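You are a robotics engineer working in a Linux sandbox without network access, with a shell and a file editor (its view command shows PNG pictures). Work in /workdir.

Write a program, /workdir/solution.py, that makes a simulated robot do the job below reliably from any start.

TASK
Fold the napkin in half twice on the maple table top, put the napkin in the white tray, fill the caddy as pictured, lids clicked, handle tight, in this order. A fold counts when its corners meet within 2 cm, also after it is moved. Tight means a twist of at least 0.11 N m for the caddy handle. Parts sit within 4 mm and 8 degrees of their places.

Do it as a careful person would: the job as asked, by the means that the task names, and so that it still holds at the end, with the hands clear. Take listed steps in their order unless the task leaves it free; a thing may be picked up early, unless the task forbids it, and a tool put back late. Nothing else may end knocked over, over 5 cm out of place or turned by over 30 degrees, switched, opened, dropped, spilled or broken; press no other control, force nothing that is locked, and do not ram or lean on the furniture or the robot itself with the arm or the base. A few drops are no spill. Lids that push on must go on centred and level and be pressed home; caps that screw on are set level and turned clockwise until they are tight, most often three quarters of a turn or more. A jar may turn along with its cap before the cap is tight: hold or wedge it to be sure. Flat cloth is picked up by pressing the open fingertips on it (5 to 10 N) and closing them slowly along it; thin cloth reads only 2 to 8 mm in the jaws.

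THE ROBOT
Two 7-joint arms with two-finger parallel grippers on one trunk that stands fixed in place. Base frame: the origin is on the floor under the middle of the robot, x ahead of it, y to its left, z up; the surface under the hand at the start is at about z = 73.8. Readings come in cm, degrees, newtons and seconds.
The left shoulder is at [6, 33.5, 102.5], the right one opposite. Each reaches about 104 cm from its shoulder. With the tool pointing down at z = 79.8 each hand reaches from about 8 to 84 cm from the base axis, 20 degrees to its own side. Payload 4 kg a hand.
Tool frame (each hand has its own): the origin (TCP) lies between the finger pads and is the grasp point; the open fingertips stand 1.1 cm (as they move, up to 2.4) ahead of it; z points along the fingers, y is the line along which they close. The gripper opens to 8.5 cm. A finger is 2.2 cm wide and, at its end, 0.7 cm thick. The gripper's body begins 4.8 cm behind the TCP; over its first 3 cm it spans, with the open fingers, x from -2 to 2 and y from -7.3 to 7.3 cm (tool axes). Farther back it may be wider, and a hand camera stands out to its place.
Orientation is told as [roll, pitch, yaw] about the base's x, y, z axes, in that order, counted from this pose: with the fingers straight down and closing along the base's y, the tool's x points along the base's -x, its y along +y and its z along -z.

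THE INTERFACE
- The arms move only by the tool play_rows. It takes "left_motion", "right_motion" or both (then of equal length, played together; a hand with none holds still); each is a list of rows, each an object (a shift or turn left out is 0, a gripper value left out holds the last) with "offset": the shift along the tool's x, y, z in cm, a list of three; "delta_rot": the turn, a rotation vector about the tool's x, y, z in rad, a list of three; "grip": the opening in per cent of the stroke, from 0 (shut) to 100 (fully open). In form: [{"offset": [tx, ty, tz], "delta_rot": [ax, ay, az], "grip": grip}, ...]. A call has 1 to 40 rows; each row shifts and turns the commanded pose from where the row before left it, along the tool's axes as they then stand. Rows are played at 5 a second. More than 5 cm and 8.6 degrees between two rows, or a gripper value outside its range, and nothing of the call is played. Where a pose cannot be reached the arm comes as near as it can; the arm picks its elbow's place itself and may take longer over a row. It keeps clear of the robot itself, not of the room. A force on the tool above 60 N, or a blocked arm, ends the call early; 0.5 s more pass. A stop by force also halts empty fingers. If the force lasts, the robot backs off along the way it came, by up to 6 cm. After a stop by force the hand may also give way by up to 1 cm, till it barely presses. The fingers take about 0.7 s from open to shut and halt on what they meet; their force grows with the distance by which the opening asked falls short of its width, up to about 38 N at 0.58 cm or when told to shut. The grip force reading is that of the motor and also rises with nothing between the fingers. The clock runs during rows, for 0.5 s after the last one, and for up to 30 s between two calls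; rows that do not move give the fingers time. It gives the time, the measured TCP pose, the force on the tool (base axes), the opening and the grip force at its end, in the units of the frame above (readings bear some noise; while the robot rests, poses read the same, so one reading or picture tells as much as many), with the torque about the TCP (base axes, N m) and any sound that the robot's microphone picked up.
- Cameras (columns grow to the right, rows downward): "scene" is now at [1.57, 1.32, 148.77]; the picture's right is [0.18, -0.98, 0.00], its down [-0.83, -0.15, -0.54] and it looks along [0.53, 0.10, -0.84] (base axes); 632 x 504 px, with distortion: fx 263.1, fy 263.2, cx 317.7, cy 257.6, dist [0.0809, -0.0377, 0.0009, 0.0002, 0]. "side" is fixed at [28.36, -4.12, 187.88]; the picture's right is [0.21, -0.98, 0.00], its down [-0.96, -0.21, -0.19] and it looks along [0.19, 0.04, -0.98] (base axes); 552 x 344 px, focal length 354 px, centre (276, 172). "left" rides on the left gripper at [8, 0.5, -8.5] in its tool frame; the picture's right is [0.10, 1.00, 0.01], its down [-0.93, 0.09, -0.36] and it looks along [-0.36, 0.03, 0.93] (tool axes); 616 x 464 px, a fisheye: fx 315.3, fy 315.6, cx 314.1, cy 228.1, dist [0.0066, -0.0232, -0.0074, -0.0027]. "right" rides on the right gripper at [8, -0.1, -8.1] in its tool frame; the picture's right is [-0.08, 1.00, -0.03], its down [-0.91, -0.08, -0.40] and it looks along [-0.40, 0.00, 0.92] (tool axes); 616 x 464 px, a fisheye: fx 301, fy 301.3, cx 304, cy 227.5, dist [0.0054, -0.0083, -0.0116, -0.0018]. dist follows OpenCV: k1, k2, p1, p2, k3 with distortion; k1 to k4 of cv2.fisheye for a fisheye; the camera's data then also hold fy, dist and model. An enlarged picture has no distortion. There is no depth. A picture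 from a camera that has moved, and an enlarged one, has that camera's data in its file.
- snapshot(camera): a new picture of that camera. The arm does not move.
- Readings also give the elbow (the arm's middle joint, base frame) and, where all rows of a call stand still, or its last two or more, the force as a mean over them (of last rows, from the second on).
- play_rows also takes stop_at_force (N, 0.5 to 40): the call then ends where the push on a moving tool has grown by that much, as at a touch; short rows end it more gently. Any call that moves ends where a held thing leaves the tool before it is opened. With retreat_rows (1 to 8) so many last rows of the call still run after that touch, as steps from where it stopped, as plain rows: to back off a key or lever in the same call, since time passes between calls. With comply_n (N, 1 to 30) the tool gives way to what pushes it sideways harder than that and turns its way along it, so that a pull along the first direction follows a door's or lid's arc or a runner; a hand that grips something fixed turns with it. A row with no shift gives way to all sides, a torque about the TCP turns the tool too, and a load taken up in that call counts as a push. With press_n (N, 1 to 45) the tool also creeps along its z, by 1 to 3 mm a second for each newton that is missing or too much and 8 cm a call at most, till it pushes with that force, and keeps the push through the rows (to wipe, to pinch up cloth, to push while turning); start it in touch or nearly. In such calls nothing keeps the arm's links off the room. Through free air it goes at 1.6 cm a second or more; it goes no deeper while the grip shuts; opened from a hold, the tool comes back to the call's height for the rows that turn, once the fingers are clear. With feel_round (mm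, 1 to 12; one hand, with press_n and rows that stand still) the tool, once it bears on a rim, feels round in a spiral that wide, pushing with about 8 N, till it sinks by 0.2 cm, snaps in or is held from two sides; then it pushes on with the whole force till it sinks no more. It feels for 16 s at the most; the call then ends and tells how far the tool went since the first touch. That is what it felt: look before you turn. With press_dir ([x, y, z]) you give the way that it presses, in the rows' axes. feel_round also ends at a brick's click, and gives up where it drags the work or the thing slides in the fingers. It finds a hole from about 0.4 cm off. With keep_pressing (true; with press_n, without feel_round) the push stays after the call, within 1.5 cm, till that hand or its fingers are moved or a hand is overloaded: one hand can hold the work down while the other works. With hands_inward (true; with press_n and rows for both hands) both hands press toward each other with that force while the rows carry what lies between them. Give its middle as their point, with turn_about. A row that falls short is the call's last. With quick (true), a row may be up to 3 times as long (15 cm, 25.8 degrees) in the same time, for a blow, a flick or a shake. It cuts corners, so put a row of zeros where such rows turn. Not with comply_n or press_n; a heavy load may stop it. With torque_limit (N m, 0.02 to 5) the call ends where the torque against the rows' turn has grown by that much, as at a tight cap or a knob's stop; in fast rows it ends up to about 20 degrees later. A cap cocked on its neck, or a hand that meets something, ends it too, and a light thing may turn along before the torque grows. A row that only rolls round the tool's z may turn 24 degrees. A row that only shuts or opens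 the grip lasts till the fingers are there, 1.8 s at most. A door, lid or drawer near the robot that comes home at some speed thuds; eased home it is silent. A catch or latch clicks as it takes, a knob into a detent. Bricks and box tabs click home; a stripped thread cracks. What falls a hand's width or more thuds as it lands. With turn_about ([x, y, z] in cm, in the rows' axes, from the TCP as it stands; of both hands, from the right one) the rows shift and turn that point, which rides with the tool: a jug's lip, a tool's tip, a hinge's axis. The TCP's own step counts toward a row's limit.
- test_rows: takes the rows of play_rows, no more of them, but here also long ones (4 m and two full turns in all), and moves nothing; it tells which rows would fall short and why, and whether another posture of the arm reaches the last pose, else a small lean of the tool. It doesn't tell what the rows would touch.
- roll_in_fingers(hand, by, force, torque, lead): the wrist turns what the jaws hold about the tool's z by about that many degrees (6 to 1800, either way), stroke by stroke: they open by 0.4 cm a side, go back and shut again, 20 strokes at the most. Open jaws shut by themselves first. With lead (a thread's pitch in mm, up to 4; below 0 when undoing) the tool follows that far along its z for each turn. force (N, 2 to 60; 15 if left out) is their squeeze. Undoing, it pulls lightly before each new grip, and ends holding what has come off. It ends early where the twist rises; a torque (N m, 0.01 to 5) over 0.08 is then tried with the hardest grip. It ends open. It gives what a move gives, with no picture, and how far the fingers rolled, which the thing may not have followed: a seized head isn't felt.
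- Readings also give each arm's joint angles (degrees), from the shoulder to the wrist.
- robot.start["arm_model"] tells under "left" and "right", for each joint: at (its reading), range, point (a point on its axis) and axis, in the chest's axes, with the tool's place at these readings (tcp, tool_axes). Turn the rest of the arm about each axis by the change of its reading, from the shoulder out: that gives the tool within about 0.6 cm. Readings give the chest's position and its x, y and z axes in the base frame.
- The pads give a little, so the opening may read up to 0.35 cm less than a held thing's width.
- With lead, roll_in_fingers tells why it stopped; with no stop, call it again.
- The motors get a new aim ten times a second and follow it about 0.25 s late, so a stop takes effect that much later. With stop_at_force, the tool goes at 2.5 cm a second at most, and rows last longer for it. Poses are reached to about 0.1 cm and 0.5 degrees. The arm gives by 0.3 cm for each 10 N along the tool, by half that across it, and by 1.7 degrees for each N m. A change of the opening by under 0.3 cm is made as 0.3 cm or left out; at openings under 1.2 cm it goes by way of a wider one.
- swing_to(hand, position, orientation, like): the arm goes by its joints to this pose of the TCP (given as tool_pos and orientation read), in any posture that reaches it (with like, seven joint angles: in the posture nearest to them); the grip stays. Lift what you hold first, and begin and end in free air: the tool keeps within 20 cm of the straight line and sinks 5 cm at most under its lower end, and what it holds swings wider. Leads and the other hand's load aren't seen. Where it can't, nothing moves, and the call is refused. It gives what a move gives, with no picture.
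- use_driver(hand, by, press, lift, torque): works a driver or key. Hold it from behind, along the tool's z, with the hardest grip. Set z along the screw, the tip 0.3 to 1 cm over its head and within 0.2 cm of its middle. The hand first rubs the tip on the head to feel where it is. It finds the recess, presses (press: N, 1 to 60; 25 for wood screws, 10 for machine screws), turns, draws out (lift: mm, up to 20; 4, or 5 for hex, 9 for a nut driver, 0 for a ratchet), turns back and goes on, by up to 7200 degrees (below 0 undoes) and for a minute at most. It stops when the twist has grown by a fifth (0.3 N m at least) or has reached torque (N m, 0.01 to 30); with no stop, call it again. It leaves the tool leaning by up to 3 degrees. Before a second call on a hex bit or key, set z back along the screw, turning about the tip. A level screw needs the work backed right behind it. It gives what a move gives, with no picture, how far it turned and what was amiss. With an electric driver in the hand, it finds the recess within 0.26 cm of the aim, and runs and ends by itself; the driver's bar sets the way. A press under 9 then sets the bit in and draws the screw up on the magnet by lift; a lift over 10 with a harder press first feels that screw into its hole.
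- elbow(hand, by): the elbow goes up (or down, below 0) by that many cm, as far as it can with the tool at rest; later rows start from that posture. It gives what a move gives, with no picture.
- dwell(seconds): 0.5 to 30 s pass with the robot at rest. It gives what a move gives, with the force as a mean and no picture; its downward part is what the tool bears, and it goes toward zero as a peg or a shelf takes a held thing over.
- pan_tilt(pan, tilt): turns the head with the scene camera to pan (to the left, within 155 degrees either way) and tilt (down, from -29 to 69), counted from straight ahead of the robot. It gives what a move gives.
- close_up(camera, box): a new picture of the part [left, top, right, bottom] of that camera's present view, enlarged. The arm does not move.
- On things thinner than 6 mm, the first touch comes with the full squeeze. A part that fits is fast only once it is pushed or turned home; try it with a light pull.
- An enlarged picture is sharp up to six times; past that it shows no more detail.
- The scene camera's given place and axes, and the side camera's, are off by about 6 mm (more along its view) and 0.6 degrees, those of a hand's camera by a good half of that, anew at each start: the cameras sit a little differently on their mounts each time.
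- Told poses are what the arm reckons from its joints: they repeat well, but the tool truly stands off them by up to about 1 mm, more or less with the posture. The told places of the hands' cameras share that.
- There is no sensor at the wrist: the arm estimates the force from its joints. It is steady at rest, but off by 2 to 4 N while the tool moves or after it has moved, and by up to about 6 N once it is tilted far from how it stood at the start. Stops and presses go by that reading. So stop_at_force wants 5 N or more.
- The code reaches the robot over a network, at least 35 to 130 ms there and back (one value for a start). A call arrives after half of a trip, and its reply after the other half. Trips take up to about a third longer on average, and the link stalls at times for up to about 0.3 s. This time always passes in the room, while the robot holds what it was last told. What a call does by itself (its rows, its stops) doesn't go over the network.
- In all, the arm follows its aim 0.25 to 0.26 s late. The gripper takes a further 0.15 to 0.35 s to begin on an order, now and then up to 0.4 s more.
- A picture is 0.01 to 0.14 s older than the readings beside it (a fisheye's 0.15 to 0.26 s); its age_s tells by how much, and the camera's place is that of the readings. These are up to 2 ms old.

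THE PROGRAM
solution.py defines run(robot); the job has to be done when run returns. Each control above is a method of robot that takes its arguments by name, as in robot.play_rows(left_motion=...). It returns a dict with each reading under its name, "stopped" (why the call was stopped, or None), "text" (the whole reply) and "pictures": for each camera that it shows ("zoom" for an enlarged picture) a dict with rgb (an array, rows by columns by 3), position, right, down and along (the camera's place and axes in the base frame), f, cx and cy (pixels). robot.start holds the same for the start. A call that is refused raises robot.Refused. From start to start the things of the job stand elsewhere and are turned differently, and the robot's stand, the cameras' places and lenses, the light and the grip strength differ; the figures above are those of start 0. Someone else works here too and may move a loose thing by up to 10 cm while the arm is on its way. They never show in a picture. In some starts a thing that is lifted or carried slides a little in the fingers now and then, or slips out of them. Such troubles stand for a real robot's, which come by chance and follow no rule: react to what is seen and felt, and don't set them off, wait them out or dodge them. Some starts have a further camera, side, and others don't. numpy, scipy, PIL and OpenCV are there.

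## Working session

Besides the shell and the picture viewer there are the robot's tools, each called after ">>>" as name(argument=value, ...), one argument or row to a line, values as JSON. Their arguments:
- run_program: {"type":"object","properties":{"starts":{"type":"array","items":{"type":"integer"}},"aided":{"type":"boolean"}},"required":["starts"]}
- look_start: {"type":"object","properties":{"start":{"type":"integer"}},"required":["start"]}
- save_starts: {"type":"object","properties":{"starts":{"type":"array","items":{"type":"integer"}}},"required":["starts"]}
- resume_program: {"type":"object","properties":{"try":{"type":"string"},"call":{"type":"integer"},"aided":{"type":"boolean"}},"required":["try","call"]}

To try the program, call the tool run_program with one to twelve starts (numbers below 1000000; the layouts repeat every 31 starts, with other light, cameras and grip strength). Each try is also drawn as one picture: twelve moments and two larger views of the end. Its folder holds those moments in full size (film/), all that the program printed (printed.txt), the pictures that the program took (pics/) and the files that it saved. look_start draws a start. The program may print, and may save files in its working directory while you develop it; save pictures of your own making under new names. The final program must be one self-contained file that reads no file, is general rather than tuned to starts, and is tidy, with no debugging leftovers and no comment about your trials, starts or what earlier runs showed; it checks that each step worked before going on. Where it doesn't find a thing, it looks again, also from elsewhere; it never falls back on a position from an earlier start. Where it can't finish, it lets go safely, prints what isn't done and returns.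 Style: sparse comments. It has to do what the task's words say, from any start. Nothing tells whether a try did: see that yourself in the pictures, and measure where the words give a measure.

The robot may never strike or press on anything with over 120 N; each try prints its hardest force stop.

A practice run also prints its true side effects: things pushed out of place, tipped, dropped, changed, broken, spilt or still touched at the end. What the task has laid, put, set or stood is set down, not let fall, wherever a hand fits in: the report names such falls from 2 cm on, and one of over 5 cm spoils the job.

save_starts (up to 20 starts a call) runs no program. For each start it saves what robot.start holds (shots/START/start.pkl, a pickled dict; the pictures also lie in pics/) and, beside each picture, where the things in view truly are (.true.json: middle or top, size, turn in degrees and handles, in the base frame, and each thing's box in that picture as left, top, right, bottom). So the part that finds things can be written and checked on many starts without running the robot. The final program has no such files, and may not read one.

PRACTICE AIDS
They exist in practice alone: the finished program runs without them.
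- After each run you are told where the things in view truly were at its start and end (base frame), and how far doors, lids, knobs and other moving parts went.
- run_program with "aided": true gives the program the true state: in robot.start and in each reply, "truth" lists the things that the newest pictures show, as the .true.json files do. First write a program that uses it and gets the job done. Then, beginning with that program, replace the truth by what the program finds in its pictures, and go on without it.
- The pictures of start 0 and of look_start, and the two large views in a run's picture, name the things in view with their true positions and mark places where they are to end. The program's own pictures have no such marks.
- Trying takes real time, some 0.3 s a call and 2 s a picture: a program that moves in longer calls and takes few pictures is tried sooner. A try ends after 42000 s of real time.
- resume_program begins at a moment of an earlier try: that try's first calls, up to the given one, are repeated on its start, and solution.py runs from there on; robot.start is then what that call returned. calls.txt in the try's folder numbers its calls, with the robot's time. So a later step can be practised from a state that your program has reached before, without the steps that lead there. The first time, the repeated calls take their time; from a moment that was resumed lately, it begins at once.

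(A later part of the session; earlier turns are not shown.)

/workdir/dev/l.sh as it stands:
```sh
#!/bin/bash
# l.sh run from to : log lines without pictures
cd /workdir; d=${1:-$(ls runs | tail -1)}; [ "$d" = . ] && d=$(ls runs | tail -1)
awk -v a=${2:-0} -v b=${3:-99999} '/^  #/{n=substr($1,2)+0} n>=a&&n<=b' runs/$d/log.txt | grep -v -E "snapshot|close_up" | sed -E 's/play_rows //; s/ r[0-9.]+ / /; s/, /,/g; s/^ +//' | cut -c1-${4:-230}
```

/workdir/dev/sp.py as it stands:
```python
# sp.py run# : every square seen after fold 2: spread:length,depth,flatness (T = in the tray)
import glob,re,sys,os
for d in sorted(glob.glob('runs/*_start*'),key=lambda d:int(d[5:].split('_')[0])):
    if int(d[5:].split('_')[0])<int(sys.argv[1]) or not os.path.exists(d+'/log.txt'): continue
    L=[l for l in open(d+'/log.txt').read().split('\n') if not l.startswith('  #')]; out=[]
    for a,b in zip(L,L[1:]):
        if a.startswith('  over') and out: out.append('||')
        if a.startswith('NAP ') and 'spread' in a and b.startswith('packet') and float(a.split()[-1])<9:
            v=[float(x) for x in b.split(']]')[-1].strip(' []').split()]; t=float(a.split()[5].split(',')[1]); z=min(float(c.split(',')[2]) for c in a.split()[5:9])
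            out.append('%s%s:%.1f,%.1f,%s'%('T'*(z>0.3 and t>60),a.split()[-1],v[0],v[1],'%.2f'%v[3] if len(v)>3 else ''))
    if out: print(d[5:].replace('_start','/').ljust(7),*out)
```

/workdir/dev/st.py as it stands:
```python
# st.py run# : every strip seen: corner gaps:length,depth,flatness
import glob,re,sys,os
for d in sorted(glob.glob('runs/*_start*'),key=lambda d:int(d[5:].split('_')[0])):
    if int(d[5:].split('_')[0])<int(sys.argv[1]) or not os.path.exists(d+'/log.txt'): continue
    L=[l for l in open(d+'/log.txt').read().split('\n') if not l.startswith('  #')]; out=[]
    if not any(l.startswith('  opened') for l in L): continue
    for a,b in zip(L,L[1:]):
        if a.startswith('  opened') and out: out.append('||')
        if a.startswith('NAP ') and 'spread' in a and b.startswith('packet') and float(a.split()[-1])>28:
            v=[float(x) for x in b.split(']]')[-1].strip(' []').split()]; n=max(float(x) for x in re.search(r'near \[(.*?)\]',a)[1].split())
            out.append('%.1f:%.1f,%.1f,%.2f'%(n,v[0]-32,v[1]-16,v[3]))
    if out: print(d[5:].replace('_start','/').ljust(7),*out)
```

```bash
cd /workdir && python3 dev/f5.py 120 | cut -c1-150; python3 dev/sp.py 148; python3 dev/st.py 148
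```

```text
120/15  spr 2.0 land -1.2,-0.2 low  0.4, 0.0 up -0.5, 0.4 z 1.3 
120/16  spr 1.0 land -0.5, 0.2 low  0.5, 0.3 up -0.4, 0.1 z 0.6 
120/2   spr 1.6 land -0.8,-0.0 low -0.2, 0.3 up -0.8,-0.2 z 1.0 
120/4   spr 0.7 land  0.3,-0.2 low  0.6, 0.4 up -0.2, 0.0 z 0.3 
120/6   spr 1.3 land -0.1, 0.3 low  0.2, 0.2 up -1.1,-0.8 z 0.4 
120/9   spr 1.5 land -0.9, 0.1 low -0.3, 0.1 up -0.7, 0.3 z 0.5 
122/11  spr 2.0 land -0.9,-0.8 low -0.1,-1.5 up  0.8,-0.2 z 0.4 
122/20  spr 0.9 land -0.2,-0.1 low -0.1,-0.2 up -0.3,-0.3 z 0.7 
122/24  spr 0.8 land  0.5, 0.1 low  0.1, 0.2 up  0.1,-0.0 z 0.5 
122/28  spr 1.2 land  0.0,-0.5 low -0.1,-0.3 up -0.5,-0.1 z 0.8 
127/21  spr 2.6 land  1.2, 0.9 low -0.3,-0.7 up  0.2, 1.8 z 0.3 
128/28  spr 1.4 land  0.4,-0.9 low -0.1,-0.2 up -0.5, 0.1 z 0.9 
129/28  spr 1.4 land  0.3,-0.9 low -0.1,-0.3 up -0.7,-0.1 z 0.7 tow:1
131/21  spr 2.6 land  1.4, 1.2 low -0.2,-0.2 up  0.4, 1.2 z 0.4 
132/28  spr 1.9 land  1.0,-0.9 low -0.1,-0.2 up -1.2, 0.2 z 0.9 
133/28  spr 2.4 land  1.8,-0.2 low -0.1,-0.3 up -1.0,-0.3 z 0.8 arch:[[0.02,4],[0.08,7.3],[0.17,10],[0.29,12],[0.42,13.2],[0.53,13.5],
134/28  spr 2.8 land  2.3,-0.3 low -0.2,-0.2 up -0.9,-0.4 z 0.6 arch:[[0.02,4],[0.08,7.3],[0.17,10],[0.29,12],[0.42,13.2],[0.53,13.5],
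135/27  spr 2.4 land  2.0,-0.2 low  0.3,-0.1 up -0.3, 0.8 z 0.3 arch:[[0.02,4],[0.08,7.3],[0.17,10],[0.29,12],[0.42,13.2],[0.53,13.5],
136/27  spr 2.6 land  1.8, 0.5 low  0.2,-0.1 up -0.7, 2.5 z 0.2 arch:[[0.02,3.8],[0.08,6.8],[0.17,9.3],[0.29,11.2],[0.42,12.3],[0.53,1
137/28  spr 1.2 land  0.5,-0.6 low -0.2,-0.2 up -0.5,-0.1 z 0.8 arch:[[0.02,3.8],[0.08,6.8],[0.17,9.3],[0.29,11.2],[0.42,12.3],[0.53,1
138/12  spr 1.5 land -0.7,-0.9 low -0.1, 0.5 up -0.3,-0.2 z 0.3 
138/6   spr 1.9 land  1.0,-1.2 low  0.3,-0.0 up -0.2, 0.4 z 0.1 
139/0   spr 0.7 land  0.0, 0.4 low  0.0, 0.3 up  0.7,-0.1 z 0.3 
139/1   spr 1.4 land  0.6, 0.7 low -0.1, 0.4 up -0.5,-0.3 z 0.2 
139/13  spr 1.0 land  0.4, 0.5 low  0.2, 0.2 up -0.3, 0.6 z 0.5 
139/15  spr 1.2 land  0.0, 0.6 low  0.1, 0.8 up -0.4, 0.3 z 0.6 
139/17  spr 1.3 land  0.7, 0.4 low  0.4, 0.4 up -0.5,-0.0 z 0.2 
139/25  spr 1.0 land -0.1,-0.0 low  0.0, 0.3 up -0.9,-0.5 z 0.8 
139/3   spr 2.0 land  0.8, 1.0 low -0.1, 0.1 up -0.3, 0.0 z 1.6 
139/6   spr 0.8 land  0.4,-0.2 low -0.4, 0.2 up -0.4,-0.1 z 0.3 
141/0   spr 2.0 land  0.4, 1.0 low -1.0, 0.1 up  0.0, 0.7 z 1.3 
141/12  spr 5.4 land -4.2, 0.8 low -0.3, 0.0 up -0.7, 0.4 z 2.5 
141/15  spr 1.8 land  0.2,-1.5 low -0.5,-0.0 up -1.1, 0.2 z 0.3 
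141/18  spr 1.5 land  0.6,-0.9 low  0.5, 0.3 up  0.2, 0.8 z 0.2 
141/19  spr 1.6 land -0.2, 0.3 low  0.3, 0.4 up -0.8,-1.2 z 1.0 
141/23  spr 2.2 land -0.2,-1.1 low -1.2,-1.4 up -0.2, 0.1 z 1.0 
141/25  spr 1.6 land -0.6,-0.3 low -0.2, 0.2 up -1.1,-0.3 z 1.1 
141/26  spr 1.1 land -0.2,-0.6 low -0.0, 0.4 up -0.2,-0.3 z 0.7 
141/5   spr 7.3 land -6.2, 0.6 low  0.1, 0.9 up  1.9, 0.7 z 2.4 
141/8   spr 1.3 land -0.3, 0.5 low -0.1, 0.2 up -0.5, 0.1 z 1.0 
142/27  spr 1.6 land -0.1, 1.0 low  0.2,-0.2 up -0.6, 0.8 z 0.5 short:[7.2,5.7],arch:[[0.02,3.8],[0.09,6.8],[0.19,9.3],[0.32,11.2],[0.
143/28  spr 1.6 land -0.5, 0.2 low -0.1,-0.2 up -1.2,-0.3 z 1.0 short:[7.2,5.7],arch:[[0.02,3.8],[0.09,6.8],[0.19,9.3],[0.32,11.2],[0.
144/27  spr 1.1 land -0.3, 0.4 low  0.2,-0.2 up -0.6, 0.7 z 0.5 short:[7.2,5.6],arch:[[0.02,3.8],[0.09,6.8],[0.19,9.3],[0.32,11.2],[0.
145/28  spr 2.0 land -0.9,-0.4 low -0.1,-0.2 up -1.3,-0.4 z 0.9 short:[7.2,5.6],arch:[[0.02,3.8],[0.09,6.8],[0.19,9.3],[0.32,11.2],[0.
146/27  spr 1.7 land  0.6, 1.2 low  0.2,-0.0 up  0.7, 0.1 z 0.5 short:[5.6,5.6],arch:[[0.02,3.8],[0.09,6.8],[0.19,9.3],[0.32,11.2],[0.
147/28  spr 1.7 land -0.2,-0.3 low -0.0,-0.2 up -1.2,-0.0 z 1.2 short:[5.6,5.6],arch:[[0.02,3.8],[0.09,6.8],[0.19,9.3],[0.32,11.2],[0.
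148/125 spr 1.5 land -0.5, 0.0 low -0.5, 0.8 up -0.8,-0.5 z 1.0 
148/126 spr 1.2 land  0.2,-0.7 low -0.1, 0.2 up -0.9,-0.7 z 0.1 
148/128 spr 1.3 land -0.2,-0.3 low -0.4,-0.1 up -0.9,-0.4 z 0.8 
148/129 spr 1.3 land -0.6,-0.0 low  0.1, 1.2 up  0.9, 0.3 z 0.6 
148/131 spr 9.1 land -8.1, 1.6 low  0.3, 0.4 up  1.3,-0.2 z 1.6 
148/131 spr 1.1 land -0.5,-0.3 low -0.3, 0.3 up  0.9, 0.4 z 0.2 
148/134 spr 1.1 land -0.4, 0.1 low  0.2, 0.2 up -1.0,-0.1 z 0.4 
148/135 spr 1.2 land  0.2,-1.0 low  0.3, 0.2 up -0.3, 0.1 z 0.2 
148/136 spr 1.4 land -0.9,-0.3 low -0.1, 0.4 up -0.7,-0.3 z 0.7 
148/138 spr 1.6 land  0.2,-1.0 low  0.2, 0.5 up -1.4,-0.3 z 0.7 
148/138 spr 1.1 land -0.5,-0.1 low  0.1, 0.5 up -0.7,-0.4 z 0.5 
151/155 spr 0.8 land  0.1,-0.5 low  0.4, 0.2 up -0.3,-0.3 z 0.4 
151/158 spr 9.4 land -8.3, 2.3 low -0.3, 0.2 up  1.0, 0.0 z 2.0 
151/161 spr 1.9 land -0.9,-0.4 low  0.5, 1.7 up -0.6, 0.2 z 1.1 
151/163 spr 1.7 land  0.0, 0.5 low -0.6, 0.1 up -1.4,-0.7 z 0.8 
151/164 spr 1.4 land -0.3, 0.2 low -0.5, 0.7 up -0.7,-0.2 z 0.9 
151/168 spr 2.6 land -1.3,-1.5 low -0.3, 0.1 up -1.2,-0.4 z 0.4 
151/170 spr 1.9 land  0.8,-0.1 low -0.1, 0.7 up -1.3, 1.2 z 0.5 
151/170 spr 6.1 land -4.9,-0.3 low -0.2, 0.1 up  1.6, 0.8 z 2.8 
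151/170 spr 1.7 land  0.8,-0.9 low -0.2, 0.1 up -0.9,-0.1 z 0.6 
151/170 spr 2.6 land  0.5,-1.3 low  0.8,-0.0 up -1.8, 1.1 z 1.2 
151/171 spr 2.3 land  1.2,-0.4 low -0.2, 0.0 up -1.2, 1.5 z 0.3 
151/172 spr 1.5 land  1.1,-0.5 low  0.4, 0.1 up -0.2, 0.0 z 0.7 
151/185 spr 2.3 land -1.0,-1.2 low  0.7, 0.7 up  0.3, 0.6 z 0.0 
148/126 1.2:16.7,16.9,0.83 1.3:17.2,16.9,0.86 T1.5:15.7,15.6,0.80
148/125 1.5:16.5,17.4,0.86 2.1:16.8,17.1,0.85 T1.3:15.7,15.6,0.81
148/138 1.6:16.6,16.9,0.70 1.6:17.1,17.7,0.71 || 1.1:16.5,17.2,0.81 1.4:16.6,16.7,0.88 T1.0:16.4,16.7,0.73
148/129 1.4:16.4,17.1,0.85 1.8:16.5,16.9,0.88 T1.4:15.7,15.5,0.86
148/135 1.1:16.5,17.0,0.81 1.1:17.0,16.9,0.82 T1.5:15.6,16.8,0.83
148/136 1.4:16.2,16.9,0.87 1.7:16.5,16.9,0.89 T1.3:16.2,15.4,0.87
148/128 1.3:16.5,16.6,0.84 1.5:16.7,16.5,0.88 T1.7:15.8,15.3,0.86
148/131 1.1:16.6,16.9,0.88
148/134 1.0:16.5,17.3,0.81 1.1:16.5,16.6,0.79 T1.0:16.6,16.7,0.80
151/185 2.3:16.8,17.3,0.89 2.3:16.9,17.2,0.89 T2.4:16.4,15.3,0.85
151/155 0.8:16.7,16.9,0.89 1.0:16.9,16.9,0.89 T0.9:17.3,15.9,0.91
151/161 1.9:16.8,17.4,0.87 2.1:16.8,16.6,0.86 T2.0:15.3,14.4,0.78
151/172 1.5:16.7,16.7,0.85 1.5:17.1,16.7,0.89 T1.6:16.2,14.9,0.83
151/164 1.4:16.4,17.4,0.86 1.6:17.1,16.7,0.88 T1.1:16.5,16.0,0.81
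151/163 1.8:16.7,17.0,0.90 1.9:17.1,16.8,0.87 T1.9:16.2,15.7,0.90
151/171 2.3:17.2,16.8,0.40
151/168 2.6:16.3,16.7,0.81 2.8:17.7,16.5,0.81 T2.4:15.1,15.9,0.78
151/170 1.9:16.7,17.2,0.51 || 6.1:15.3,16.9,0.44 6.0:15.4,16.9,0.50 || 1.7:16.6,17.1,0.66 1.7:17.1,17.0,0.75 T1.9:17.0,16.4,0.49 || 2.5:16.5,17.1,0.79
148/126 0.4:-0.1,0.3,0.89 0.8:-0.2,0.3,0.87
148/125 1.9:-0.1,0.5,0.86 1.8:0.0,0.6,0.87 1.4:0.2,0.6,0.87
148/138 1.3:0.0,0.5,0.83 0.9:0.0,0.5,0.81 || 0.9:-0.3,0.6,0.85 0.7:-0.2,0.7,0.79 0.7:0.0,0.5,0.83 0.7:0.2,0.5,0.83
148/129 1.8:-0.3,0.4,0.86 1.9:-0.2,0.4,0.85 1.9:-0.3,0.4,0.87
148/135 0.5:0.1,0.2,0.88 0.5:0.1,0.3,0.88 0.5:0.3,0.3,0.88 0.6:0.2,0.2,0.88 0.5:-0.0,0.3,0.89 0.6:0.1,0.2,0.89 0.5:0.2,0.2,0.89
148/136 0.6:-0.2,0.1,0.85 0.5:-0.1,0.3,0.85 0.6:-0.3,0.4,0.84 0.6:-0.2,0.5,0.84
148/128 0.4:-0.1,0.3,0.89 0.5:0.0,0.3,0.91
148/131 0.9:0.1,0.3,0.86 0.6:0.1,0.4,0.85 0.8:0.1,0.5,0.86 || 0.9:-0.8,0.4,0.81 0.8:-0.8,0.6,0.79
148/134 0.9:-0.4,0.5,0.79 || 0.7:-0.1,0.6,0.82 0.7:-0.1,0.6,0.82
148/153 2.2:0.0,0.3,0.90 2.4:-0.2,0.3,0.90 2.0:0.2,0.4,0.90 1.6:0.1,0.4,0.90 1.5:0.2,0.4,0.89
150/146 1.4:-0.7,0.4,0.71 || 0.8:-0.7,0.2,0.81
151/185 1.3:0.1,0.5,0.89 1.2:0.3,0.6,0.88 1.3:0.3,0.5,0.88
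151/155 1.2:-0.3,0.2,0.88 1.4:-0.2,0.5,0.85 1.2:-0.1,0.5,0.88 1.2:0.1,0.5,0.88
151/161 2.5:0.5,1.0,0.87 || 2.0:0.2,0.6,0.86 1.9:0.1,0.7,0.85
151/172 1.5:0.2,0.3,0.90 1.1:0.2,0.3,0.90 1.2:0.2,0.4,0.90
151/164 1.0:0.2,0.6,0.87 0.9:0.0,0.7,0.87 0.9:0.1,0.6,0.89
151/158 0.4:-0.4,0.3,0.90 0.4:-0.3,0.4,0.90 || 1.9:-0.7,0.5,0.74
151/163 0.6:-0.1,0.3,0.85 0.6:-0.1,0.4,0.85 0.6:-0.0,0.4,0.86
151/171 1.0:-0.3,0.0,0.76 || 1.1:-0.4,0.4,0.83 0.8:-0.3,0.5,0.82 0.4:-0.4,0.4,0.82 || 1.4:-0.5,0.5,0.76 0.9:-0.7,0.6,0.72 0.8:-1.0,0.6,0.61
151/168 1.3:-0.2,0.4,0.80 1.1:-0.2,0.5,0.78 || 1.1:-0.5,0.6,0.73 || 0.6:-0.2,0.2,0.81 0.6:-0.2,0.2,0.82 0.7:-0.2,0.3,0.81 0.7:-0.3,0.3,0.80
151/170 0.9:-0.1,0.6,0.84 1.0:0.1,0.5,0.85 || 0.4:-0.1,0.4,0.90 0.3:0.0,0.5,0.89 || 0.4:-0.1,0.4,0.88 0.4:-0.0,0.5,0.88 0.4:0.0,0.4,0.88 || 1.7:-0.2,0.3,0.88 1.8:-0.1,0.5,0.88
151/177 0.9:-0.6,0.2,0.83 1.2:-0.7,0.6,0.78
```

```bash
cd /workdir && cat dev/f4.py dev/h2.py dev/vw.py dev/z2.py dev/z3.py; ls runs | tail -40 | tr '\n' ' '; df -h /workdir | tail -1
```

```text
# fold 2: each corner (along,across) relative to the true target corners before the take
exec(open('dev/vw.py').read()); import re,os,sys
C=lambda l:np.array([[float(v) for v in m] for m in re.findall(r'(-?[\d.]+),(-?[\d.]+),(-?[\d.]+)',l)])
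print('run   hand| seen corner,target err(acr) | before mv | taken tip mv | pulled mv lo | over tip mv lo yaw | after mv lo')
for d in sorted(glob.glob('runs/*_start*')):
    if int(d[5:8])<int(sys.argv[1]) or not os.path.exists(d+'/log.txt'): continue
    L=open(d+'/log.txt').read().split('\n')
    for i,l in enumerate(L):
        if not l.startswith('  over') or not any(x.startswith('pull') for x in L[:i]): continue
        back=lambda s:next(x for x in L[i::-1] if x.startswith(s))
        tk=back('  taken'); tip0,*c0=C(tk); c0=np.array(c0)
        nap=back('NAP '); mid=C(nap); over=C(l); post=C(next(x for x in L[i:] if x.startswith('NAP ')))
        pk=back('packet'); pre=C(L[L.index(pk)-1]); hem=np.array(eval(pk[7:pk.index(']]')+2]))
        if len(post)<4: continue
        tb=Table.__new__(Table); tb.__dict__.update(pickle.load(open(f'{d}/state_{nap.split()[1]}.pkl','rb'))['table'])
        h='L' if float(tk.split(' g ')[1].split()[0])<1 else 'R'
        m=re.search(h+r' (\[.*?\]) (\[.*?\])',next(x for x in L[i::-1] if 'play_rows' in x)); R=Rotation.from_euler('xyz',eval(m[2]),degrees=True).as_matrix()@TOOL_DOWN
        tip=tb.local(np.array(eval(m[1]))+2.35*R[:,2])
        mv=np.linalg.norm(c0-tip0,axis=1)<8; base=pre[~mv].mean(0)[:2]; cs,ts=hem[::1 if h=='L' else -1]
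        u=unit(ts-cs); v=np.array([u[1],-u[0]]); v*=np.sign(v[0])
        a=lambda p:'%4.1f'%((np.atleast_2d(p).mean(0)[:2]-base)@v); b=lambda p:'%4.1f'%((np.atleast_2d(p).mean(0)[:2]-base)@u)
        print(d[5:].replace('_start','/').ljust(7),h,'|',a(ts),'|',a(pre[mv]),'z%4.1f'%pre[mv,2].mean(),'|',a(tip0),a(c0[mv]),'|',a(mid[mv]),a(mid[~mv]),'|',a(tip),a(over[mv]),a(over[~mv]),'|',a(post[mv]),a(post[~mv]),'   along: seen',b(ts),'pulled lo',b(mid[~mv]),'over',b(tip),b(over[mv]),b(over[~mv]),'after',b(post[mv]),b(post[~mv]))
import re,glob,pickle,numpy as np
from scipy.spatial.transform import Rotation
TD=np.diag([-1.,1,-1]); A=[];B=[]
def pit(line,yaw):
    out=[]
    for h in 'LR':
        m=re.search(' '+h+r' (\[[^]]*\]) (\[[^]]*\])',line)
        if not m: return None
        z=(Rotation.from_euler('xyz',eval(m[2]),degrees=True).as_matrix()@TD)[:,2]
        out.append(np.degrees(np.arctan2(z[0]*np.cos(yaw)+z[1]*np.sin(yaw),-z[2])))
    return out
for d in sorted(glob.glob('runs/1[1-9]*')):
    try: L=open(d+'/log.txt').read().split('\n'); tb=pickle.load(open(glob.glob(d+'/state_*.pkl')[0],'rb'))['table']
    except Exception: continue
    yaw=np.radians(tb['yaw']); last=None
    for l in L:
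        if 'play_rows' in l: last=l
        if l.startswith('lengths') and 'side' in l:
            p=pit(last,yaw); v=[float(x) for x in re.search(r'\[([^]]*)\]',l)[1].split()]; sd=[float(x) for x in re.search(r'side \[([^]]*)\]',l)[1].split()]
            if p and len(v)==2: A+=list(zip(p,v))
            elif p: A.append((p[0],v[0]))
            ln=np.mean(v); p0=p
        if l.startswith('  half') and int(d[5:8])>=138:
            p=pit(last,yaw); c=np.array([[float(x) for x in q.split(',')] for q in l.split()[1:5]]); c=c[c[:,0]<5]; c=c[np.argsort(-c[:,1])]
            if len(c)==2: print(d[5:],np.round(p0),np.round(p),'over',np.hypot(c[:,0]+.4,c[:,2]).round(1),'len %.1f'%ln)
A=np.array(A)
for lo in range(-35,65,10):
    v=A[(A[:,0]>=lo)&(A[:,0]<lo+10),1]
    if len(v): print(lo,lo+10,len(v),np.percentile(v,[25,50,75,90]).round(2))
# offline: load(run,tag) -> site with .cloth, truth
import pickle,glob,types
src=''.join(open(f).read() for f in sorted(glob.glob('/workdir/src/*.py')))
exec(compile(src,'src','exec'))
np.set_printoptions(precision=2,suppress=True,linewidth=200)
def log(*a): pass
def snapshot(*a): pass
class Fake:
    Refused=KeyError
    def __init__(s,k): s.start=pickle.load(open(f'/workdir/dev/starts/{k}.pkl','rb'))
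def load(run,tag):
    k=int(run.split('start')[1]); bot=Bot(Fake(k)); site=Site(bot); b=bot
    d=pickle.load(open(f'/workdir/runs/{run}/state_{tag}.pkl','rb'))
    b.errors,b.whites,b.wood=d['errors'],d['whites'],d['wood']; site.table=Table.__new__(Table); site.table.__dict__.update(d['table'])
    site.caddy,site.tray=Sighting(*d['caddy']),Sighting(*d['tray']); site.parts={n:Sighting(*p) for n,p in d['parts'].items()}
    site.fitted,site.ahead,site.arm,site.heap=d['fitted'],d['ahead'],getattr(b,d['arm']),d['heap']
    v,truth=pickle.load(open(f'/workdir/runs/{run}/view_{tag}.pkl','rb')); v['rgb']=cv2.imdecode(v['rgb'],1)
    view=View.__new__(View); view.__dict__.update(v)
    site.cloth=Cloth(site,view,site.table.spot(17,48),36)
    return site,truth
# z2.py r run:tag ... : views centred on the cloth
import sys
exec(open('dev/vw.py').read())
ims=[]; r=sys.argv[1]
for a in sys.argv[2:]:
    run,tag=a.split(':'); site,tr=load(run,int(tag)); v=site.cloth.view; tb=site.table
    p=at(site.cloth.spots.mean(0),tb.z); c=v.project(p); k=norm(v.project(p+at(tb.leftward,0))-c)*float(r)
    M=np.array([[190/k,0,190-c[0]*190/k],[0,190/k,165-c[1]*190/k]]); im=cv2.warpAffine(v.rgb,M,(380,330),flags=cv2.INTER_CUBIC)
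    for i,q in enumerate(tr['own_corners'] if tr else []):
        x=(M@np.r_[v.project(q),1]).astype(int); cv2.circle(im,tuple(x.tolist()),2,(255,0,0),-1)
    ims.append(im); print(a,[(tb.local(q.xy).round(1).tolist(),round(q.score,2)) for q in site.cloth.corners])
while len(ims)%4 and len(ims)>4: ims.append(ims[0]*0)
cv2.imwrite('pics/m.png',np.vstack([np.hstack(ims[i:i+4]) for i in range(0,len(ims),4)])[:,:,::-1])
# z3.py r run:tag ... : views centred on the true corners
import sys
exec(open('dev/vw.py').read())
ims=[]; r=sys.argv[1]
for a in sys.argv[2:]:
    run,tag=a.split(':'); site,tr=load(run,int(tag)); v=site.cloth.view; tb=site.table
    c3=np.array(tr['own_corners']); p=0.8*c3.mean(0)+0.2*at(site.cloth.spots.mean(0),tb.z); c=v.project(p); k=norm(v.project(p+at(tb.leftward,0))-c)*float(r)
    M=np.array([[190/k,0,190-c[0]*190/k],[0,190/k,165-c[1]*190/k]]); im=cv2.warpAffine(v.rgb,M,(380,330),flags=cv2.INTER_CUBIC)
    for i,q in enumerate(c3):
        x=(M@np.r_[v.project(q),1]).astype(int); cv2.circle(im,tuple(x.tolist()),2,(255,0,0) if q[2]<c3[:,2].max() else (0,255,0),-1)
    cv2.putText(im,a+' %.1f'%np.linalg.norm(c3[:,None]-c3,axis=2).max(),(4,14),0,0.45,(0,0,0),1); ims.append(im)
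while len(ims)%4 and len(ims)>4: ims.append(ims[0]*0)
cv2.imwrite('pics/m.png',np.vstack([np.hstack(ims[i:i+4]) for i in range(0,len(ims),4)])[:,:,::-1])
141_start19 141_start22 141_start23 141_start25 141_start26 141_start30 141_start5 141_start8 142_start27 143_start28 144_start27 145_start28 146_start27 147_start28 148_start125 148_start126 148_start128 148_start129 148_start131 148_start134 148_start135 148_start136 148_start138 148_start146 148_start153 148_start154 149_start146 150_start146 151_start155 151_start158 151_start161 151_start163 151_start164 151_start168 151_start170 151_start171 151_start172 151_start174 151_start177 151_start185 /dev/vda        252G   13G   69G  16% /
```

```bash
cd /workdir && dev/l.sh 151_start174 1 400 200 | grep -v '^  #' | head -90
```

```text
#1  t6.2 L [31.97,56.35,106.88] [0.2,-0.2,-137.8] F[0.6,-1.4,0.8] g8.51 j[-42,6,0,96,0,78,0] R [34.04,-53.95,106.95] [-0.3,0.0,143.2] F[0.0,-0.3,-0.2] g8.51 j[-62,7,-29,95,3,78,-4] 
#2 pan_tilt {'pan': 2.6,'tilt': 53} t7.3  
#12  t21.0 R [55.25,-4.6,85.16] [0.0,0.0,-150.3] F[0.1,0.6,-0.6] g0.0 j[10,52,-41,74,35,66,-24] 
#13  t22.0 R [54.98,-4.44,80.38] [0.0,-0.2,-149.8] F[0.7,0.5,0.7] g0.0 j[11,56,-39,77,36,60,-25] 
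#14 {'stop_at_force': 6} t24.6 R [54.98,-4.46,77.39] [0.0,-0.1,-149.9] F[-0.1,0.1,1.1] g0.0 j[11,58,-38,78,38,57,-27] stopped in row 11 (right hand): the force on the tool changed by as much as was as
#15  t25.6 R [55.09,-4.54,82.39] [0.0,0.0,-149.9] F[-0.6,0.4,-0.7] g0.0 j[10,54,-40,76,36,62,-24] 
#16  t30.1 R [70.6,-24.57,95.11] [-0.2,0.0,102.5] F[0.1,0.8,0.4] g8.51 j[2,54,-16,40,13,87,-90] 
#18  t33.2 R [76.09,-19.51,86.05] [-2.1,4.5,165.6] F[-0.2,0.2,-0.1] g8.51 j[5,65,-24,34,22,78,-33] 
#20  t35.3 R [67.31,-27.98,97.05] [0.0,-0.2,-170.3] F[0.2,-1.1,-0.2] g8.51 j[-7,50,-32,50,24,86,-7] 
#22  t38.8 R [74.29,-21.25,88.04] [5.0,0.2,-85.2] F[0.4,-0.9,0.2] g8.51 j[-3,64,-44,42,41,80,69] 
calib [ 0.57  0.24 -0.76  0.33 -0.06  0.34  0.13 -0.29  0.43 -0.08 -0.16  0.26] rms 0.13944791765365228 [11,9,6,11,9]
CHECK z 0.04 8 [0.16 0.09 0.06 0.08 0.13 0.17 0.08 0.08]
NAP 0 call 23 0.22
place Turner left 53 47
place Tower left 49 126
lane 45.040451726515684
strays {'wooden handle': 3,'pink lid': 0}
#24  t51.5 R [50.48,-16.81,84.41] [0.1,0.3,-149.9] F[1.7,-0.2,-0.9] g5.24 j[-1,40,-32,97,26,51,-13] 
#26  t52.6 R [50.58,-16.87,81.97] [-0.2,-0.3,-149.8] F[0.0,0.0,0.2] g5.24 j[0,42,-31,98,28,48,-13] 
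#27 {'stop_at_force': 8} t55.4 R [50.64,-16.95,77.5] [-0.1,0.0,-150.2] F[-0.5,-1.4,-0.6] g5.24 j[1,47,-29,99,32,42,-17] 
#28  t57.2 R [50.65,-16.95,77.53] [-0.1,0.0,-150.2] F[-0.4,-1.6,-0.4] g3.88 j[1,47,-29,99,32,42,-17] 
#30  t60.0 R [52.67,-27.88,84.48] [0.0,0.2,-164.3] F[0.3,-0.3,1.1] g3.88 j[-13,39,-30,98,24,50,-12] 
#31 {'stop_at_force': 10} t63.0 R [52.65,-27.83,78.99] [-0.1,0.0,-163.9] F[1.2,0.0,0.9] g3.88 j[-11,44,-27,100,27,42,-14] 
#32 {'stop_at_force': 6} t65.1 R [52.75,-27.86,77.54] [0.0,0.0,-163.9] F[0.7,-0.2,1.8] g3.88 j[-10,46,-26,100,28,40,-14] stopped in row 7 (right hand): the force on the tool changed by as much as was 
#33  t66.3 R [52.75,-27.86,77.54] [0.0,0.0,-163.9] F[0.8,0.0,1.3] g5.05 j[-10,46,-26,100,28,40,-14] 
#34  t67.4 R [52.7,-27.88,83.56] [0.0,0.1,-163.9] F[0.6,-0.5,-0.7] g5.05 j[-12,40,-29,98,24,48,-11] 
strays {'wooden handle': 3}
#35  t72.1 R [63.17,-13.99,84.67] [-0.4,0.0,-70.6] F[-0.6,0.1,-1.3] g3.23 j[-2,59,-48,65,42,73,66] 
#37  t73.7 R [62.87,-13.98,82.12] [0.2,0.3,-71.1] F[0.7,-0.3,-0.2] g3.23 j[-3,60,-48,68,44,69,64] 
#38 {'stop_at_force': 8} t76.4 R [63.04,-14.02,77.73] [0.1,0.0,-70.8] F[-0.1,0.0,0.8] g3.23 j[-2,64,-46,69,45,65,63] 
#39  t77.6 R [63.04,-14.03,77.74] [0.1,0.0,-70.8] F[0.0,-0.1,1.0] g1.37 j[-2,64,-46,69,45,65,63] 
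#40  t82.7 R [74.1,-36.4,84.82] [0.4,0.1,146.2] F[-0.3,2.2,-0.7] g1.37 j[-8,64,-19,38,18,80,-38] 
#41 {'stop_at_force': 10} t85.9 R [74.11,-36.42,79.09] [0.0,-0.2,145.8] F[0.0,1.6,0.2] g1.37 j[-9,68,-21,41,20,74,-39] 
#42 {'stop_at_force': 6} t88.2 R [74.06,-36.39,77.73] [0.0,0.0,145.8] F[-0.7,1.4,1.1] g1.37 j[-9,68,-20,43,20,72,-39] stopped in row 7 (right hand): the force on the tool changed by as much as was ask
#43  t89.3 R [74.06,-36.38,77.74] [0.1,0.0,145.8] F[-0.2,1.6,0.7] g2.51 j[-9,68,-20,43,20,72,-39] 
#44  t90.5 R [74.03,-36.27,83.7] [0.0,-0.1,145.8] F[1.4,0.8,-0.9] g2.51 j[-9,64,-20,39,18,78,-38] 
parts 8 312
take 6 (5.4,14,False) 
#45  t94.3 R [67.3,-6.11,85.91] [0.3,-0.1,-105.7] F[-0.3,0.3,-0.8] g5.4 j[13,64,-38,43,34,81,37] 
#46 elbow {'by': 25} t96.2 R [67.31,-6.11,85.9] [0.3,-0.1,-105.7] F[-1.7,-0.2,0.0] g5.4 j[21,60,-8,43,7,77,48] 
#47  t97.2 R [67.15,-6.08,83.05] [-0.1,-0.2,-105.2] F[0.6,0.5,1.1] g5.4 j[21,61,-8,45,7,74,48] 
#48  t98.5 R [67.15,-6.06,77.42] [0.1,0.3,-105.2] F[0.2,0.1,1.3] g5.4 j[21,64,-8,49,8,66,48] 
#49 {'press_n': 14} t112.7 R [67.39,-5.79,77.53] [0.3,0.4,-105.0] F[-1.9,2.0,13.2] g0.3 j[21,65,-8,48,8,67,48] 
pinched 14 [('right',[19.9,36.8],0.3)]
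#50  t114.0 R [67.17,-5.98,80.36] [0.1,0.3,-105.0] F[-0.1,0.2,-1.5] g0.3 j[21,63,-8,48,8,70,48] 
#51  t121.2 R [39.41,-4.91,122.43] [2.0,-0.1,-9.2] F[0.0,0.9,0.1] g0.3 j[24,20,-28,50,9,109,124] 
#52  t127.0 R [76.53,-7.99,86.08] [-8.5,-14.7,-6.2] F[0.7,0.9,-1.4] g0.3 j[23,68,-14,27,29,79,141] 
NAP 1 call 53 0.29
#54  t128.9 R [76.62,-7.99,78.74] [-10.5,-14.6,-6.6] F[0.6,-0.5,-0.2] g0.3 j[24,74,-12,29,30,74,138] 
#55  t130.4 R [76.62,-8.08,78.73] [-10.6,-14.7,-6.1] F[0.3,0.5,-0.4] g3.31 j[24,73,-12,29,30,73,138] 
#56  t131.6 R [76.32,-5.94,80.77] [-10.6,-14.6,-6.1] F[0.6,-0.1,-1.1] g3.31 j[26,74,-12,23,30,78,139] 
#57  t132.9 R [75.06,-6.63,88.8] [-10.5,-14.6,-6.1] F[0.7,0.0,1.0] g3.31 j[26,68,-13,24,29,84,141] 
#58  t139.1 R [33.86,-53.77,106.85] [-0.3,0.1,143.2] F[0.0,0.6,0.8] g3.31 j[-10,5,30,98,-3,78,4] 
NAP 2 call 67 0.31
strays {'purple lid': 111}
take -71 (4.7,14,True) proper
#68  t148.1 L [57.95,-1.81,86.19] [-0.1,5.1,-104.0] F[0.7,0.9,0.1] g4.71 j[32,54,-9,55,13,73,-118] 
#69  t149.1 L [58.1,-1.84,83.21] [0.0,5.1,-104.0] F[0.8,-0.3,2.0] g4.71 j[32,56,-10,57,14,70,-119] 
#70  t150.4 L [58.03,-1.88,77.67] [0.0,5.1,-104.0] F[-0.1,-0.3,0.9] g4.71 j[32,60,-9,60,14,64,-120] 
#71 {'press_n': 14} t153.8 L [60.37,-2.57,77.53] [0.1,4.6,-104.1] F[-2.9,0.8,14.5] g0.27 j[32,63,-9,52,14,67,-117] 
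pinched 20 [('left',[10.5,40.5],0.27)]
#72  t155.2 L [60.24,-2.32,80.43] [0.1,4.6,-104.1] F[0.6,0.0,-2.0] g0.27 j[32,61,-9,52,13,70,-117] 
#73  t163.4 L [40.51,12.87,122.36] [-0.2,0.2,136.0] F[1.0,1.0,0.1] g0.23 j[8,17,-36,57,11,109,5] 
#74  t169.2 L [77.84,12.08,86.15] [-17.5,2.8,134.0] F[0.7,-1.4,0.5] g0.23 j[18,66,-18,33,33,75,15] 
NAP 3 call 75 0.39
#76  t171.5 L [78.79,11.9,96.43] [-21.3,6.4,133.0] F[0.6,0.4,-0.8] g0.23 j[19,61,-17,28,33,80,18] 
NAP 4 call 77 0.36
#78  t174.8 L [79.36,12.17,78.82] [-10.2,4.4,134.6] F[-0.5,0.9,1.4] g0.23 j[15,76,-22,24,30,75,20] 
#79  t176.3 L [79.32,12.17,78.87] [-9.9,4.7,134.7] F[0.0,0.2,1.3] g3.23 j[15,75,-23,24,30,74,20] 
#80  t177.7 L [78.47,9.94,80.87] [-9.9,4.7,134.6] F[0.1,1.1,1.4] g3.23 j[17,74,-22,23,30,77,18] 
#81  t179.1 L [77.19,10.43,88.88] [-9.9,4.7,134.7] F[-0.5,-0.6,-0.4] g3.23 j[17,68,-22,23,28,83,19] 
#82  t183.6 L [31.92,56.04,107.21] [-0.2,0.3,-137.9] F[1.0,-0.2,0.5] g3.23 j[-45,5,-3,96,0,78,-1] 
NAP 5 call 91 0.42
strays {'purple lid': 0}
#92  t193.7 R [63.65,-0.11,84.44] [-0.2,-0.2,-140.1] F[0.6,1.9,-1.3] g5.21 j[29,60,-2,46,2,75,10] 
#94  t194.8 R [63.41,-0.09,82.02] [0.1,0.2,-140.1] F[0.0,0.5,0.2] g5.21 j[29,60,-2,50,2,70,9] 
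#95 {'stop_at_force': 8} t197.6 R [63.33,-0.0,77.36] [0.1,0.2,-140.1] F[0.1,0.6,0.4] g5.21 j[29,63,-2,52,2,65,9] 
#96  t199.2 R [63.38,0.02,77.4] [0.1,0.2,-140.1] F[0.0,0.7,-0.6] g3.84 j[29,63,-2,52,2,65,9] 
#98  t203.4 R [61.48,-31.55,84.41] [0.1,0.2,146.0] F[0.8,1.8,0.7] g3.84 j[10,44,15,80,-12,57,-26] 
#99 {'stop_at_force': 10} t206.6 R [61.36,-31.45,78.86] [0.1,0.1,146.0] F[0.1,-0.2,1.0] g3.84 j[10,49,14,83,-14,50,-25] 
#100 {'stop_at_force': 6} t208.8 R [61.51,-31.55,77.38] [0.1,0.1,145.5] F[-0.2,-0.1,0.9] g3.84 j[9,50,14,83,-14,49,-25] stopped in row 7 (right hand): the force on the tool changed by as much as was a
#101  t210.0 R [61.51,-31.55,77.37] [0.2,0.1,145.5] F[-0.2,-0.1,0.4] g5.05 j[9,50,14,83,-14,49,-25] 
#102  t211.1 R [61.45,-31.52,83.41] [0.1,0.1,145.6] F[1.3,0.4,-0.4] g5.05 j[10,45,15,80,-13,56,-26] 
take -15 (4.7,14,True) 
#103  t214.8 R [50.83,10.78,85.98] [0.1,-0.2,152.0] F[0.3,0.7,-0.3] g4.75 j[50,53,14,59,-12,70,-65] 
#104 elbow {'by': 25} t215.6 R [50.85,10.75,86.0] [0.1,-0.2,152.0] F[0.2,0.8,-0.4] g4.75 j[50,53,14,59,-12,70,-65] 
#105  t216.6 R [50.84,10.79,83.11] [0.0,0.1,152.0] F[0.4,0.7,1.1] g4.75 j[50,54,14,61,-12,66,-65] 
#106  t217.9 R [50.93,10.76,77.61] [-0.1,0.1,152.0] F[0.1,1.0,0.6] g4.75 j[50,58,13,63,-12,60,-65] 
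#107 {'press_n': 14} t221.2 R [52.23,12.81,77.53] [-0.3,0.1,151.8] F[-2.3,-4.3,15.0] g0.57 j[50,61,13,56,-13,63,-66] 
pinched 15 [('right',[2.5,52.4],0.57)]
```

```bash
cd /workdir && cat dev/l.sh; cat src/b_robot.py
```

```text
#!/bin/bash
# l.sh run from to : log lines without pictures
cd /workdir; d=${1:-$(ls runs | tail -1)}; [ "$d" = . ] && d=$(ls runs | tail -1)
awk -v a=${2:-0} -v b=${3:-99999} '/^  #/{n=substr($1,2)+0} n>=a&&n<=b' runs/$d/log.txt | grep -v -E "snapshot|close_up" | sed -E 's/play_rows //; s/ r[0-9.]+ / /; s/, /,/g; s/^ +//' | cut -c1-${4:-230}


STROKE = 8.5
UPPER_ARM, FOREARM, WRIST = 42.1, 31.5, 30.95
CROUCH, STRETCH = 26., 72.


class Arm:
    """Readings and kinematics of one arm."""

    def __init__(self, bot, name, model):
        self.bot, self.name = bot, name
        self.side = 1 if name == 'left' else -1
        self.model, self.chest = model, np.array(bot.state['chest position'])
        self.shoulder = self.chest + at(model['point'][0], model['point'][1][2])

    def reading(self, key):
        return np.array(self.bot.state[f'{self.name}_{key}'], float)

    pos = property(lambda self: self.reading('tool_pos'))
    joints = property(lambda self: self.reading('joint angles'))
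    force = property(lambda self: self.reading('force'))
    gap = property(lambda self: float(self.reading('finger_gap')))
    tip = property(lambda self: self.pos + self.axes[:, 2] * tip_reach(self.gap))
    other = property(lambda self: self.bot.right if self.side > 0 else self.bot.left)

    @property
    def axes(self):
        return Rotation.from_euler('xyz', self.reading('orientation'), degrees=True).as_matrix() @ TOOL_DOWN

    def pose_at(self, joints):
        model = self.model
        pos, R = np.array(model['tcp']), np.transpose(model['tool_axes'])
        for point, axis, change in list(zip(model['point'], model['axis'], joints - model['at']))[::-1]:
            pos, R = point + turn(axis, change) @ (pos - point), turn(axis, change) @ R
        return self.chest + pos, R

    def stretch(self, pos, R):
        return norm(pos - WRIST * R[:, 2] - self.shoulder)

    def bearing(self, pos, R=TOOL_DOWN):
        return heading(at(pos, 0) - WRIST * R[:, 2] - self.shoulder)

    def roll_of(self, pos, R):
        """The wrist's roll at a pose, roughly; its stops lie near +-175 degrees."""
        return wrap(yaw_and_lean(R)[0] - self.bearing(pos, R) - self.side * 174)

    def strain(self, pos, axes, yaws):
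        """How awkward each of many poses is for the arm."""
        wrists = pos - WRIST * axes[..., 2] - self.shoulder
        stretch = np.linalg.norm(wrists, axis=-1)
        bearing = np.arctan2(wrists[..., 1], wrists[..., 0])
        roll = np.abs(wrap(yaws - np.degrees(bearing) - self.side * 174))
        crook = np.arccos(np.clip((stretch ** 2 + FOREARM ** 2 - UPPER_ARM ** 2) / (2 * stretch * FOREARM), -1, 1))
        slope = np.arcsin(wrists[..., 2] / stretch) - crook
        forearm = np.stack([np.cos(slope) * np.cos(bearing), np.cos(slope) * np.sin(bearing), np.sin(slope)], -1)
        bend = np.degrees(np.arccos(np.clip((forearm * axes[..., 2]).sum(-1), -1, 1)))
        elbow_ahead = np.linalg.norm(wrists[..., :2], axis=-1) - FOREARM * np.cos(slope)
        return (5 * np.maximum(0, stretch - 70) + 60 * np.maximum(0, stretch - STRETCH)
                + 6 * np.maximum(0, 32 - stretch) + 60 * np.maximum(0, CROUCH - stretch) + 7 * np.maximum(0, 3 - elbow_ahead)
                + 2 * np.maximum(0, roll - 130) + 0.03 * roll + 6 * np.maximum(0, bend - 108))

    def within_reach(self, pos, R):
        """The nearest pose on the same level that the arm reaches."""
        wrist = pos - WRIST * R[:, 2] - self.shoulder
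        limits = np.sqrt(np.maximum(0, np.square([CROUCH, STRETCH]) - wrist[2] ** 2))
        return pos + at(unit(wrist[:2]) * np.clip(norm(wrist[:2]), *limits) - wrist[:2], 0)

    def detour(self, pos, R, start, speed):
        """A path that bends round the shoulder where the wrist would come too near to it."""
        poses = [start]
        for point, axes in self.path(pos, R, start, speed):
            poses += self.path(self.within_reach(point, axes), axes, poses[-1], 4.9)
        return poses[1:]

    def path(self, pos, R=None, start=None, speed=4.5, rows=None):
        """Poses on a straight line, the wrist rolling the way round that its stops allow."""
        p0, R0 = start or (self.pos, self.axes)
        pos, R = np.asarray(pos, float), R0 if R is None else R
        (yaw0, lean0), (yaw1, lean1) = yaw_and_lean(R0), yaw_and_lean(R)
        roll0 = self.roll_of(p0, R0)
        if angle_between(R0, self.axes) < 20:
            roll0 += 360 * round((-self.side * self.joints[6] - roll0) / 360)
        swung = wrap(self.bearing(pos, R) - self.bearing(p0, R0))
        sweep = wrap(yaw1 - yaw0)
        roll1 = roll0 + sweep - swung
        if abs(roll1) > 180 and abs(sweep) > 2:
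            sweep -= 360 * np.sign(roll1)
        swing = norm(lean1 - lean0)
        least = int(np.ceil(max(1, norm(pos - p0) / speed, np.hypot(abs(sweep) + 0.4 * swing, swing) / 8)))
        n = max(least, rows or 0)
        return [(p0 + (pos - p0) * s, tool(yaw0 + sweep * s, lean0 + (lean1 - lean0) * s))
                for s in np.arange(1, n + 1) / n]

    def rows(self, poses, gaps=None):
        p0, R0 = self.pos, self.axes
        rows = []
        for i, (p, R) in enumerate(poses):
            rows.append({'offset': (R0.T @ (p - p0)).tolist(), 'delta_rot': rotvec(R0.T @ R).tolist()})
            if gaps is not None:
                rows[-1]['grip'] = float(np.clip(100 * np.broadcast_to(gaps, len(poses))[i] / STROKE, 0, 100))
            p0, R0 = p, R
        return rows

    def play(self, rows, **options):
        return self.bot.play({self: rows}, **options)

    def move(self, pos, R=None, gap=None, speed=4.5, settle=0, **options):
        poses = self.path(pos, R, speed=speed)
        return self.play(self.rows(poses + poses[-1:] * settle, gap), **options)

    def shift(self, by, **options):
        return self.move(self.pos + by, **options)

    def grip(self, gap):
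        return self.play([{'grip': float(np.clip(100 * gap / STROKE, 0, 100))}])

    def raise_elbow(self):
        if abs(self.joints[2]) > 12:
            with contextlib.suppress(Trouble):
                self.bot.call('elbow', hand=self.name, by=25)

    def swing_to(self, pos, R, posture):
        angles = Rotation.from_matrix(R @ TOOL_DOWN).as_euler('xyz', degrees=True)
        self.bot.call('swing_to', hand=self.name, position=pos.tolist(), orientation=angles.tolist(), like=posture.tolist())

    def swing(self, pos, R):
        """Go to a pose by the joints, into the posture with the elbow up; from a much twisted posture in stages."""
        posture = np.array([-self.side * self.bearing(pos, R), 20, 0, 75, 0, 85, -self.side * self.roll_of(pos, R)])
        try:
            self.swing_to(pos, R, posture)
        except Trouble:
            for joints in np.linspace(self.joints, posture, 5)[1:-1]:
                self.swing_to(*self.pose_at(joints), joints)
            self.swing_to(pos, R, posture)


class Bot:
    """The robot's controls with its latest readings."""

    def __init__(self, robot):
        self.robot = robot
        self.state = dict(robot.start)
        self.left, self.right = self.arms = [Arm(self, n, robot.start['arm_model'][n]) for n in ('left', 'right')]
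        self.views = {name: View(p) for name, p in robot.start['pictures'].items()}
        self.mounts = {a.name: (a.axes.T @ (self.views[a.name].eye - a.pos), self.views[a.name].axes @ a.axes)
                       for a in self.arms}
        self.errors = {camera: np.zeros(6) for camera in self.views}
        self.whites = {camera: 0j for camera in self.views}
        self.wood = 0j
        self.clicks = 0

    def call(self, control, **arguments):
        try:
            reply = getattr(self.robot, control)(**arguments)
        except self.robot.Refused as refusal:
            raise Trouble(f'the robot refused a move: {refusal}') from refusal
        self.state.update(reply)
        self.clicks += bool(re.search(r'heard.*(snap|click)', reply.get('text') or ''))
        return reply

    def play(self, motions, **options):
        """Play rows of one or both arms; gives why they were stopped, or None."""
        count = max(len(rows) for rows in motions.values())
        for first in range(0, count, 40):
            parts = {f'{arm.name}_motion': (rows + [{}] * (count - len(rows)))[first:first + 40]
                     for arm, rows in motions.items()}
            stopped = self.call('play_rows', **parts, **options)['stopped']
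            if stopped:
                return stopped
        return None

    def move_both(self, goals, speed=4.5, gap=None, **options):
        n = max(len(arm.path(*goal, speed=speed)) for arm, goal in goals.items())
        return self.play({arm: arm.rows(arm.path(*goal, rows=n), gap) for arm, goal in goals.items()}, **options)

    def wait(self, seconds):
        self.call('dwell', seconds=seconds)

    def look(self, camera):
        self.views[camera] = View(self.call('snapshot', camera=camera)['pictures'][camera])
        return self.corrected(camera, self.views[camera])

    def corrected(self, camera, view):
        view = view.remounted(self.errors[camera], self.lens(camera).axes)
        view.white, view.wood = self.whites[camera], self.wood
        return view

    def lens(self, camera):
        """The camera's present geometry as told, without taking a picture."""
        view = copy.copy(self.views[camera])
        if camera in self.mounts:
            arm = getattr(self, camera)
            view.eye, view.axes = arm.pos + arm.axes @ self.mounts[camera][0], self.mounts[camera][1] @ arm.axes.T
        return view

    def enlarge(self, camera, middle, share):
        size = self.views[camera].size
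        half = size * share / 2
        middle = np.clip(middle, half, size - half)
        box = [int(round(v)) for v in (*(middle - half), *(middle + half))]
        return self.corrected(camera, View(self.call('close_up', camera=camera, box=box)['pictures']['zoom']))

    def zoom(self, camera, point, radius):
        lens = self.lens(camera)
        offset = np.asarray(point) - lens.eye
        depth = norm(offset) if camera in self.mounts else (offset @ lens.axes[2]) ** 2 / norm(offset)
        share = np.clip(2 * lens.focal[0] * np.arctan(radius / depth) / lens.size[1], 1 / 6, 0.9)
        return self.enlarge(camera, lens.project(point), share)

    def panorama(self):
        whole, share = self.look('scene'), 0.27
        middles = np.array(list(itertools.product((-1.5, -0.5, 0.5, 1.5), (0.5, -0.5)))) * 0.88 * share * whole.size
        return stitch(whole, [self.enlarge('scene', whole.centre + middle, share) for middle in middles])
```

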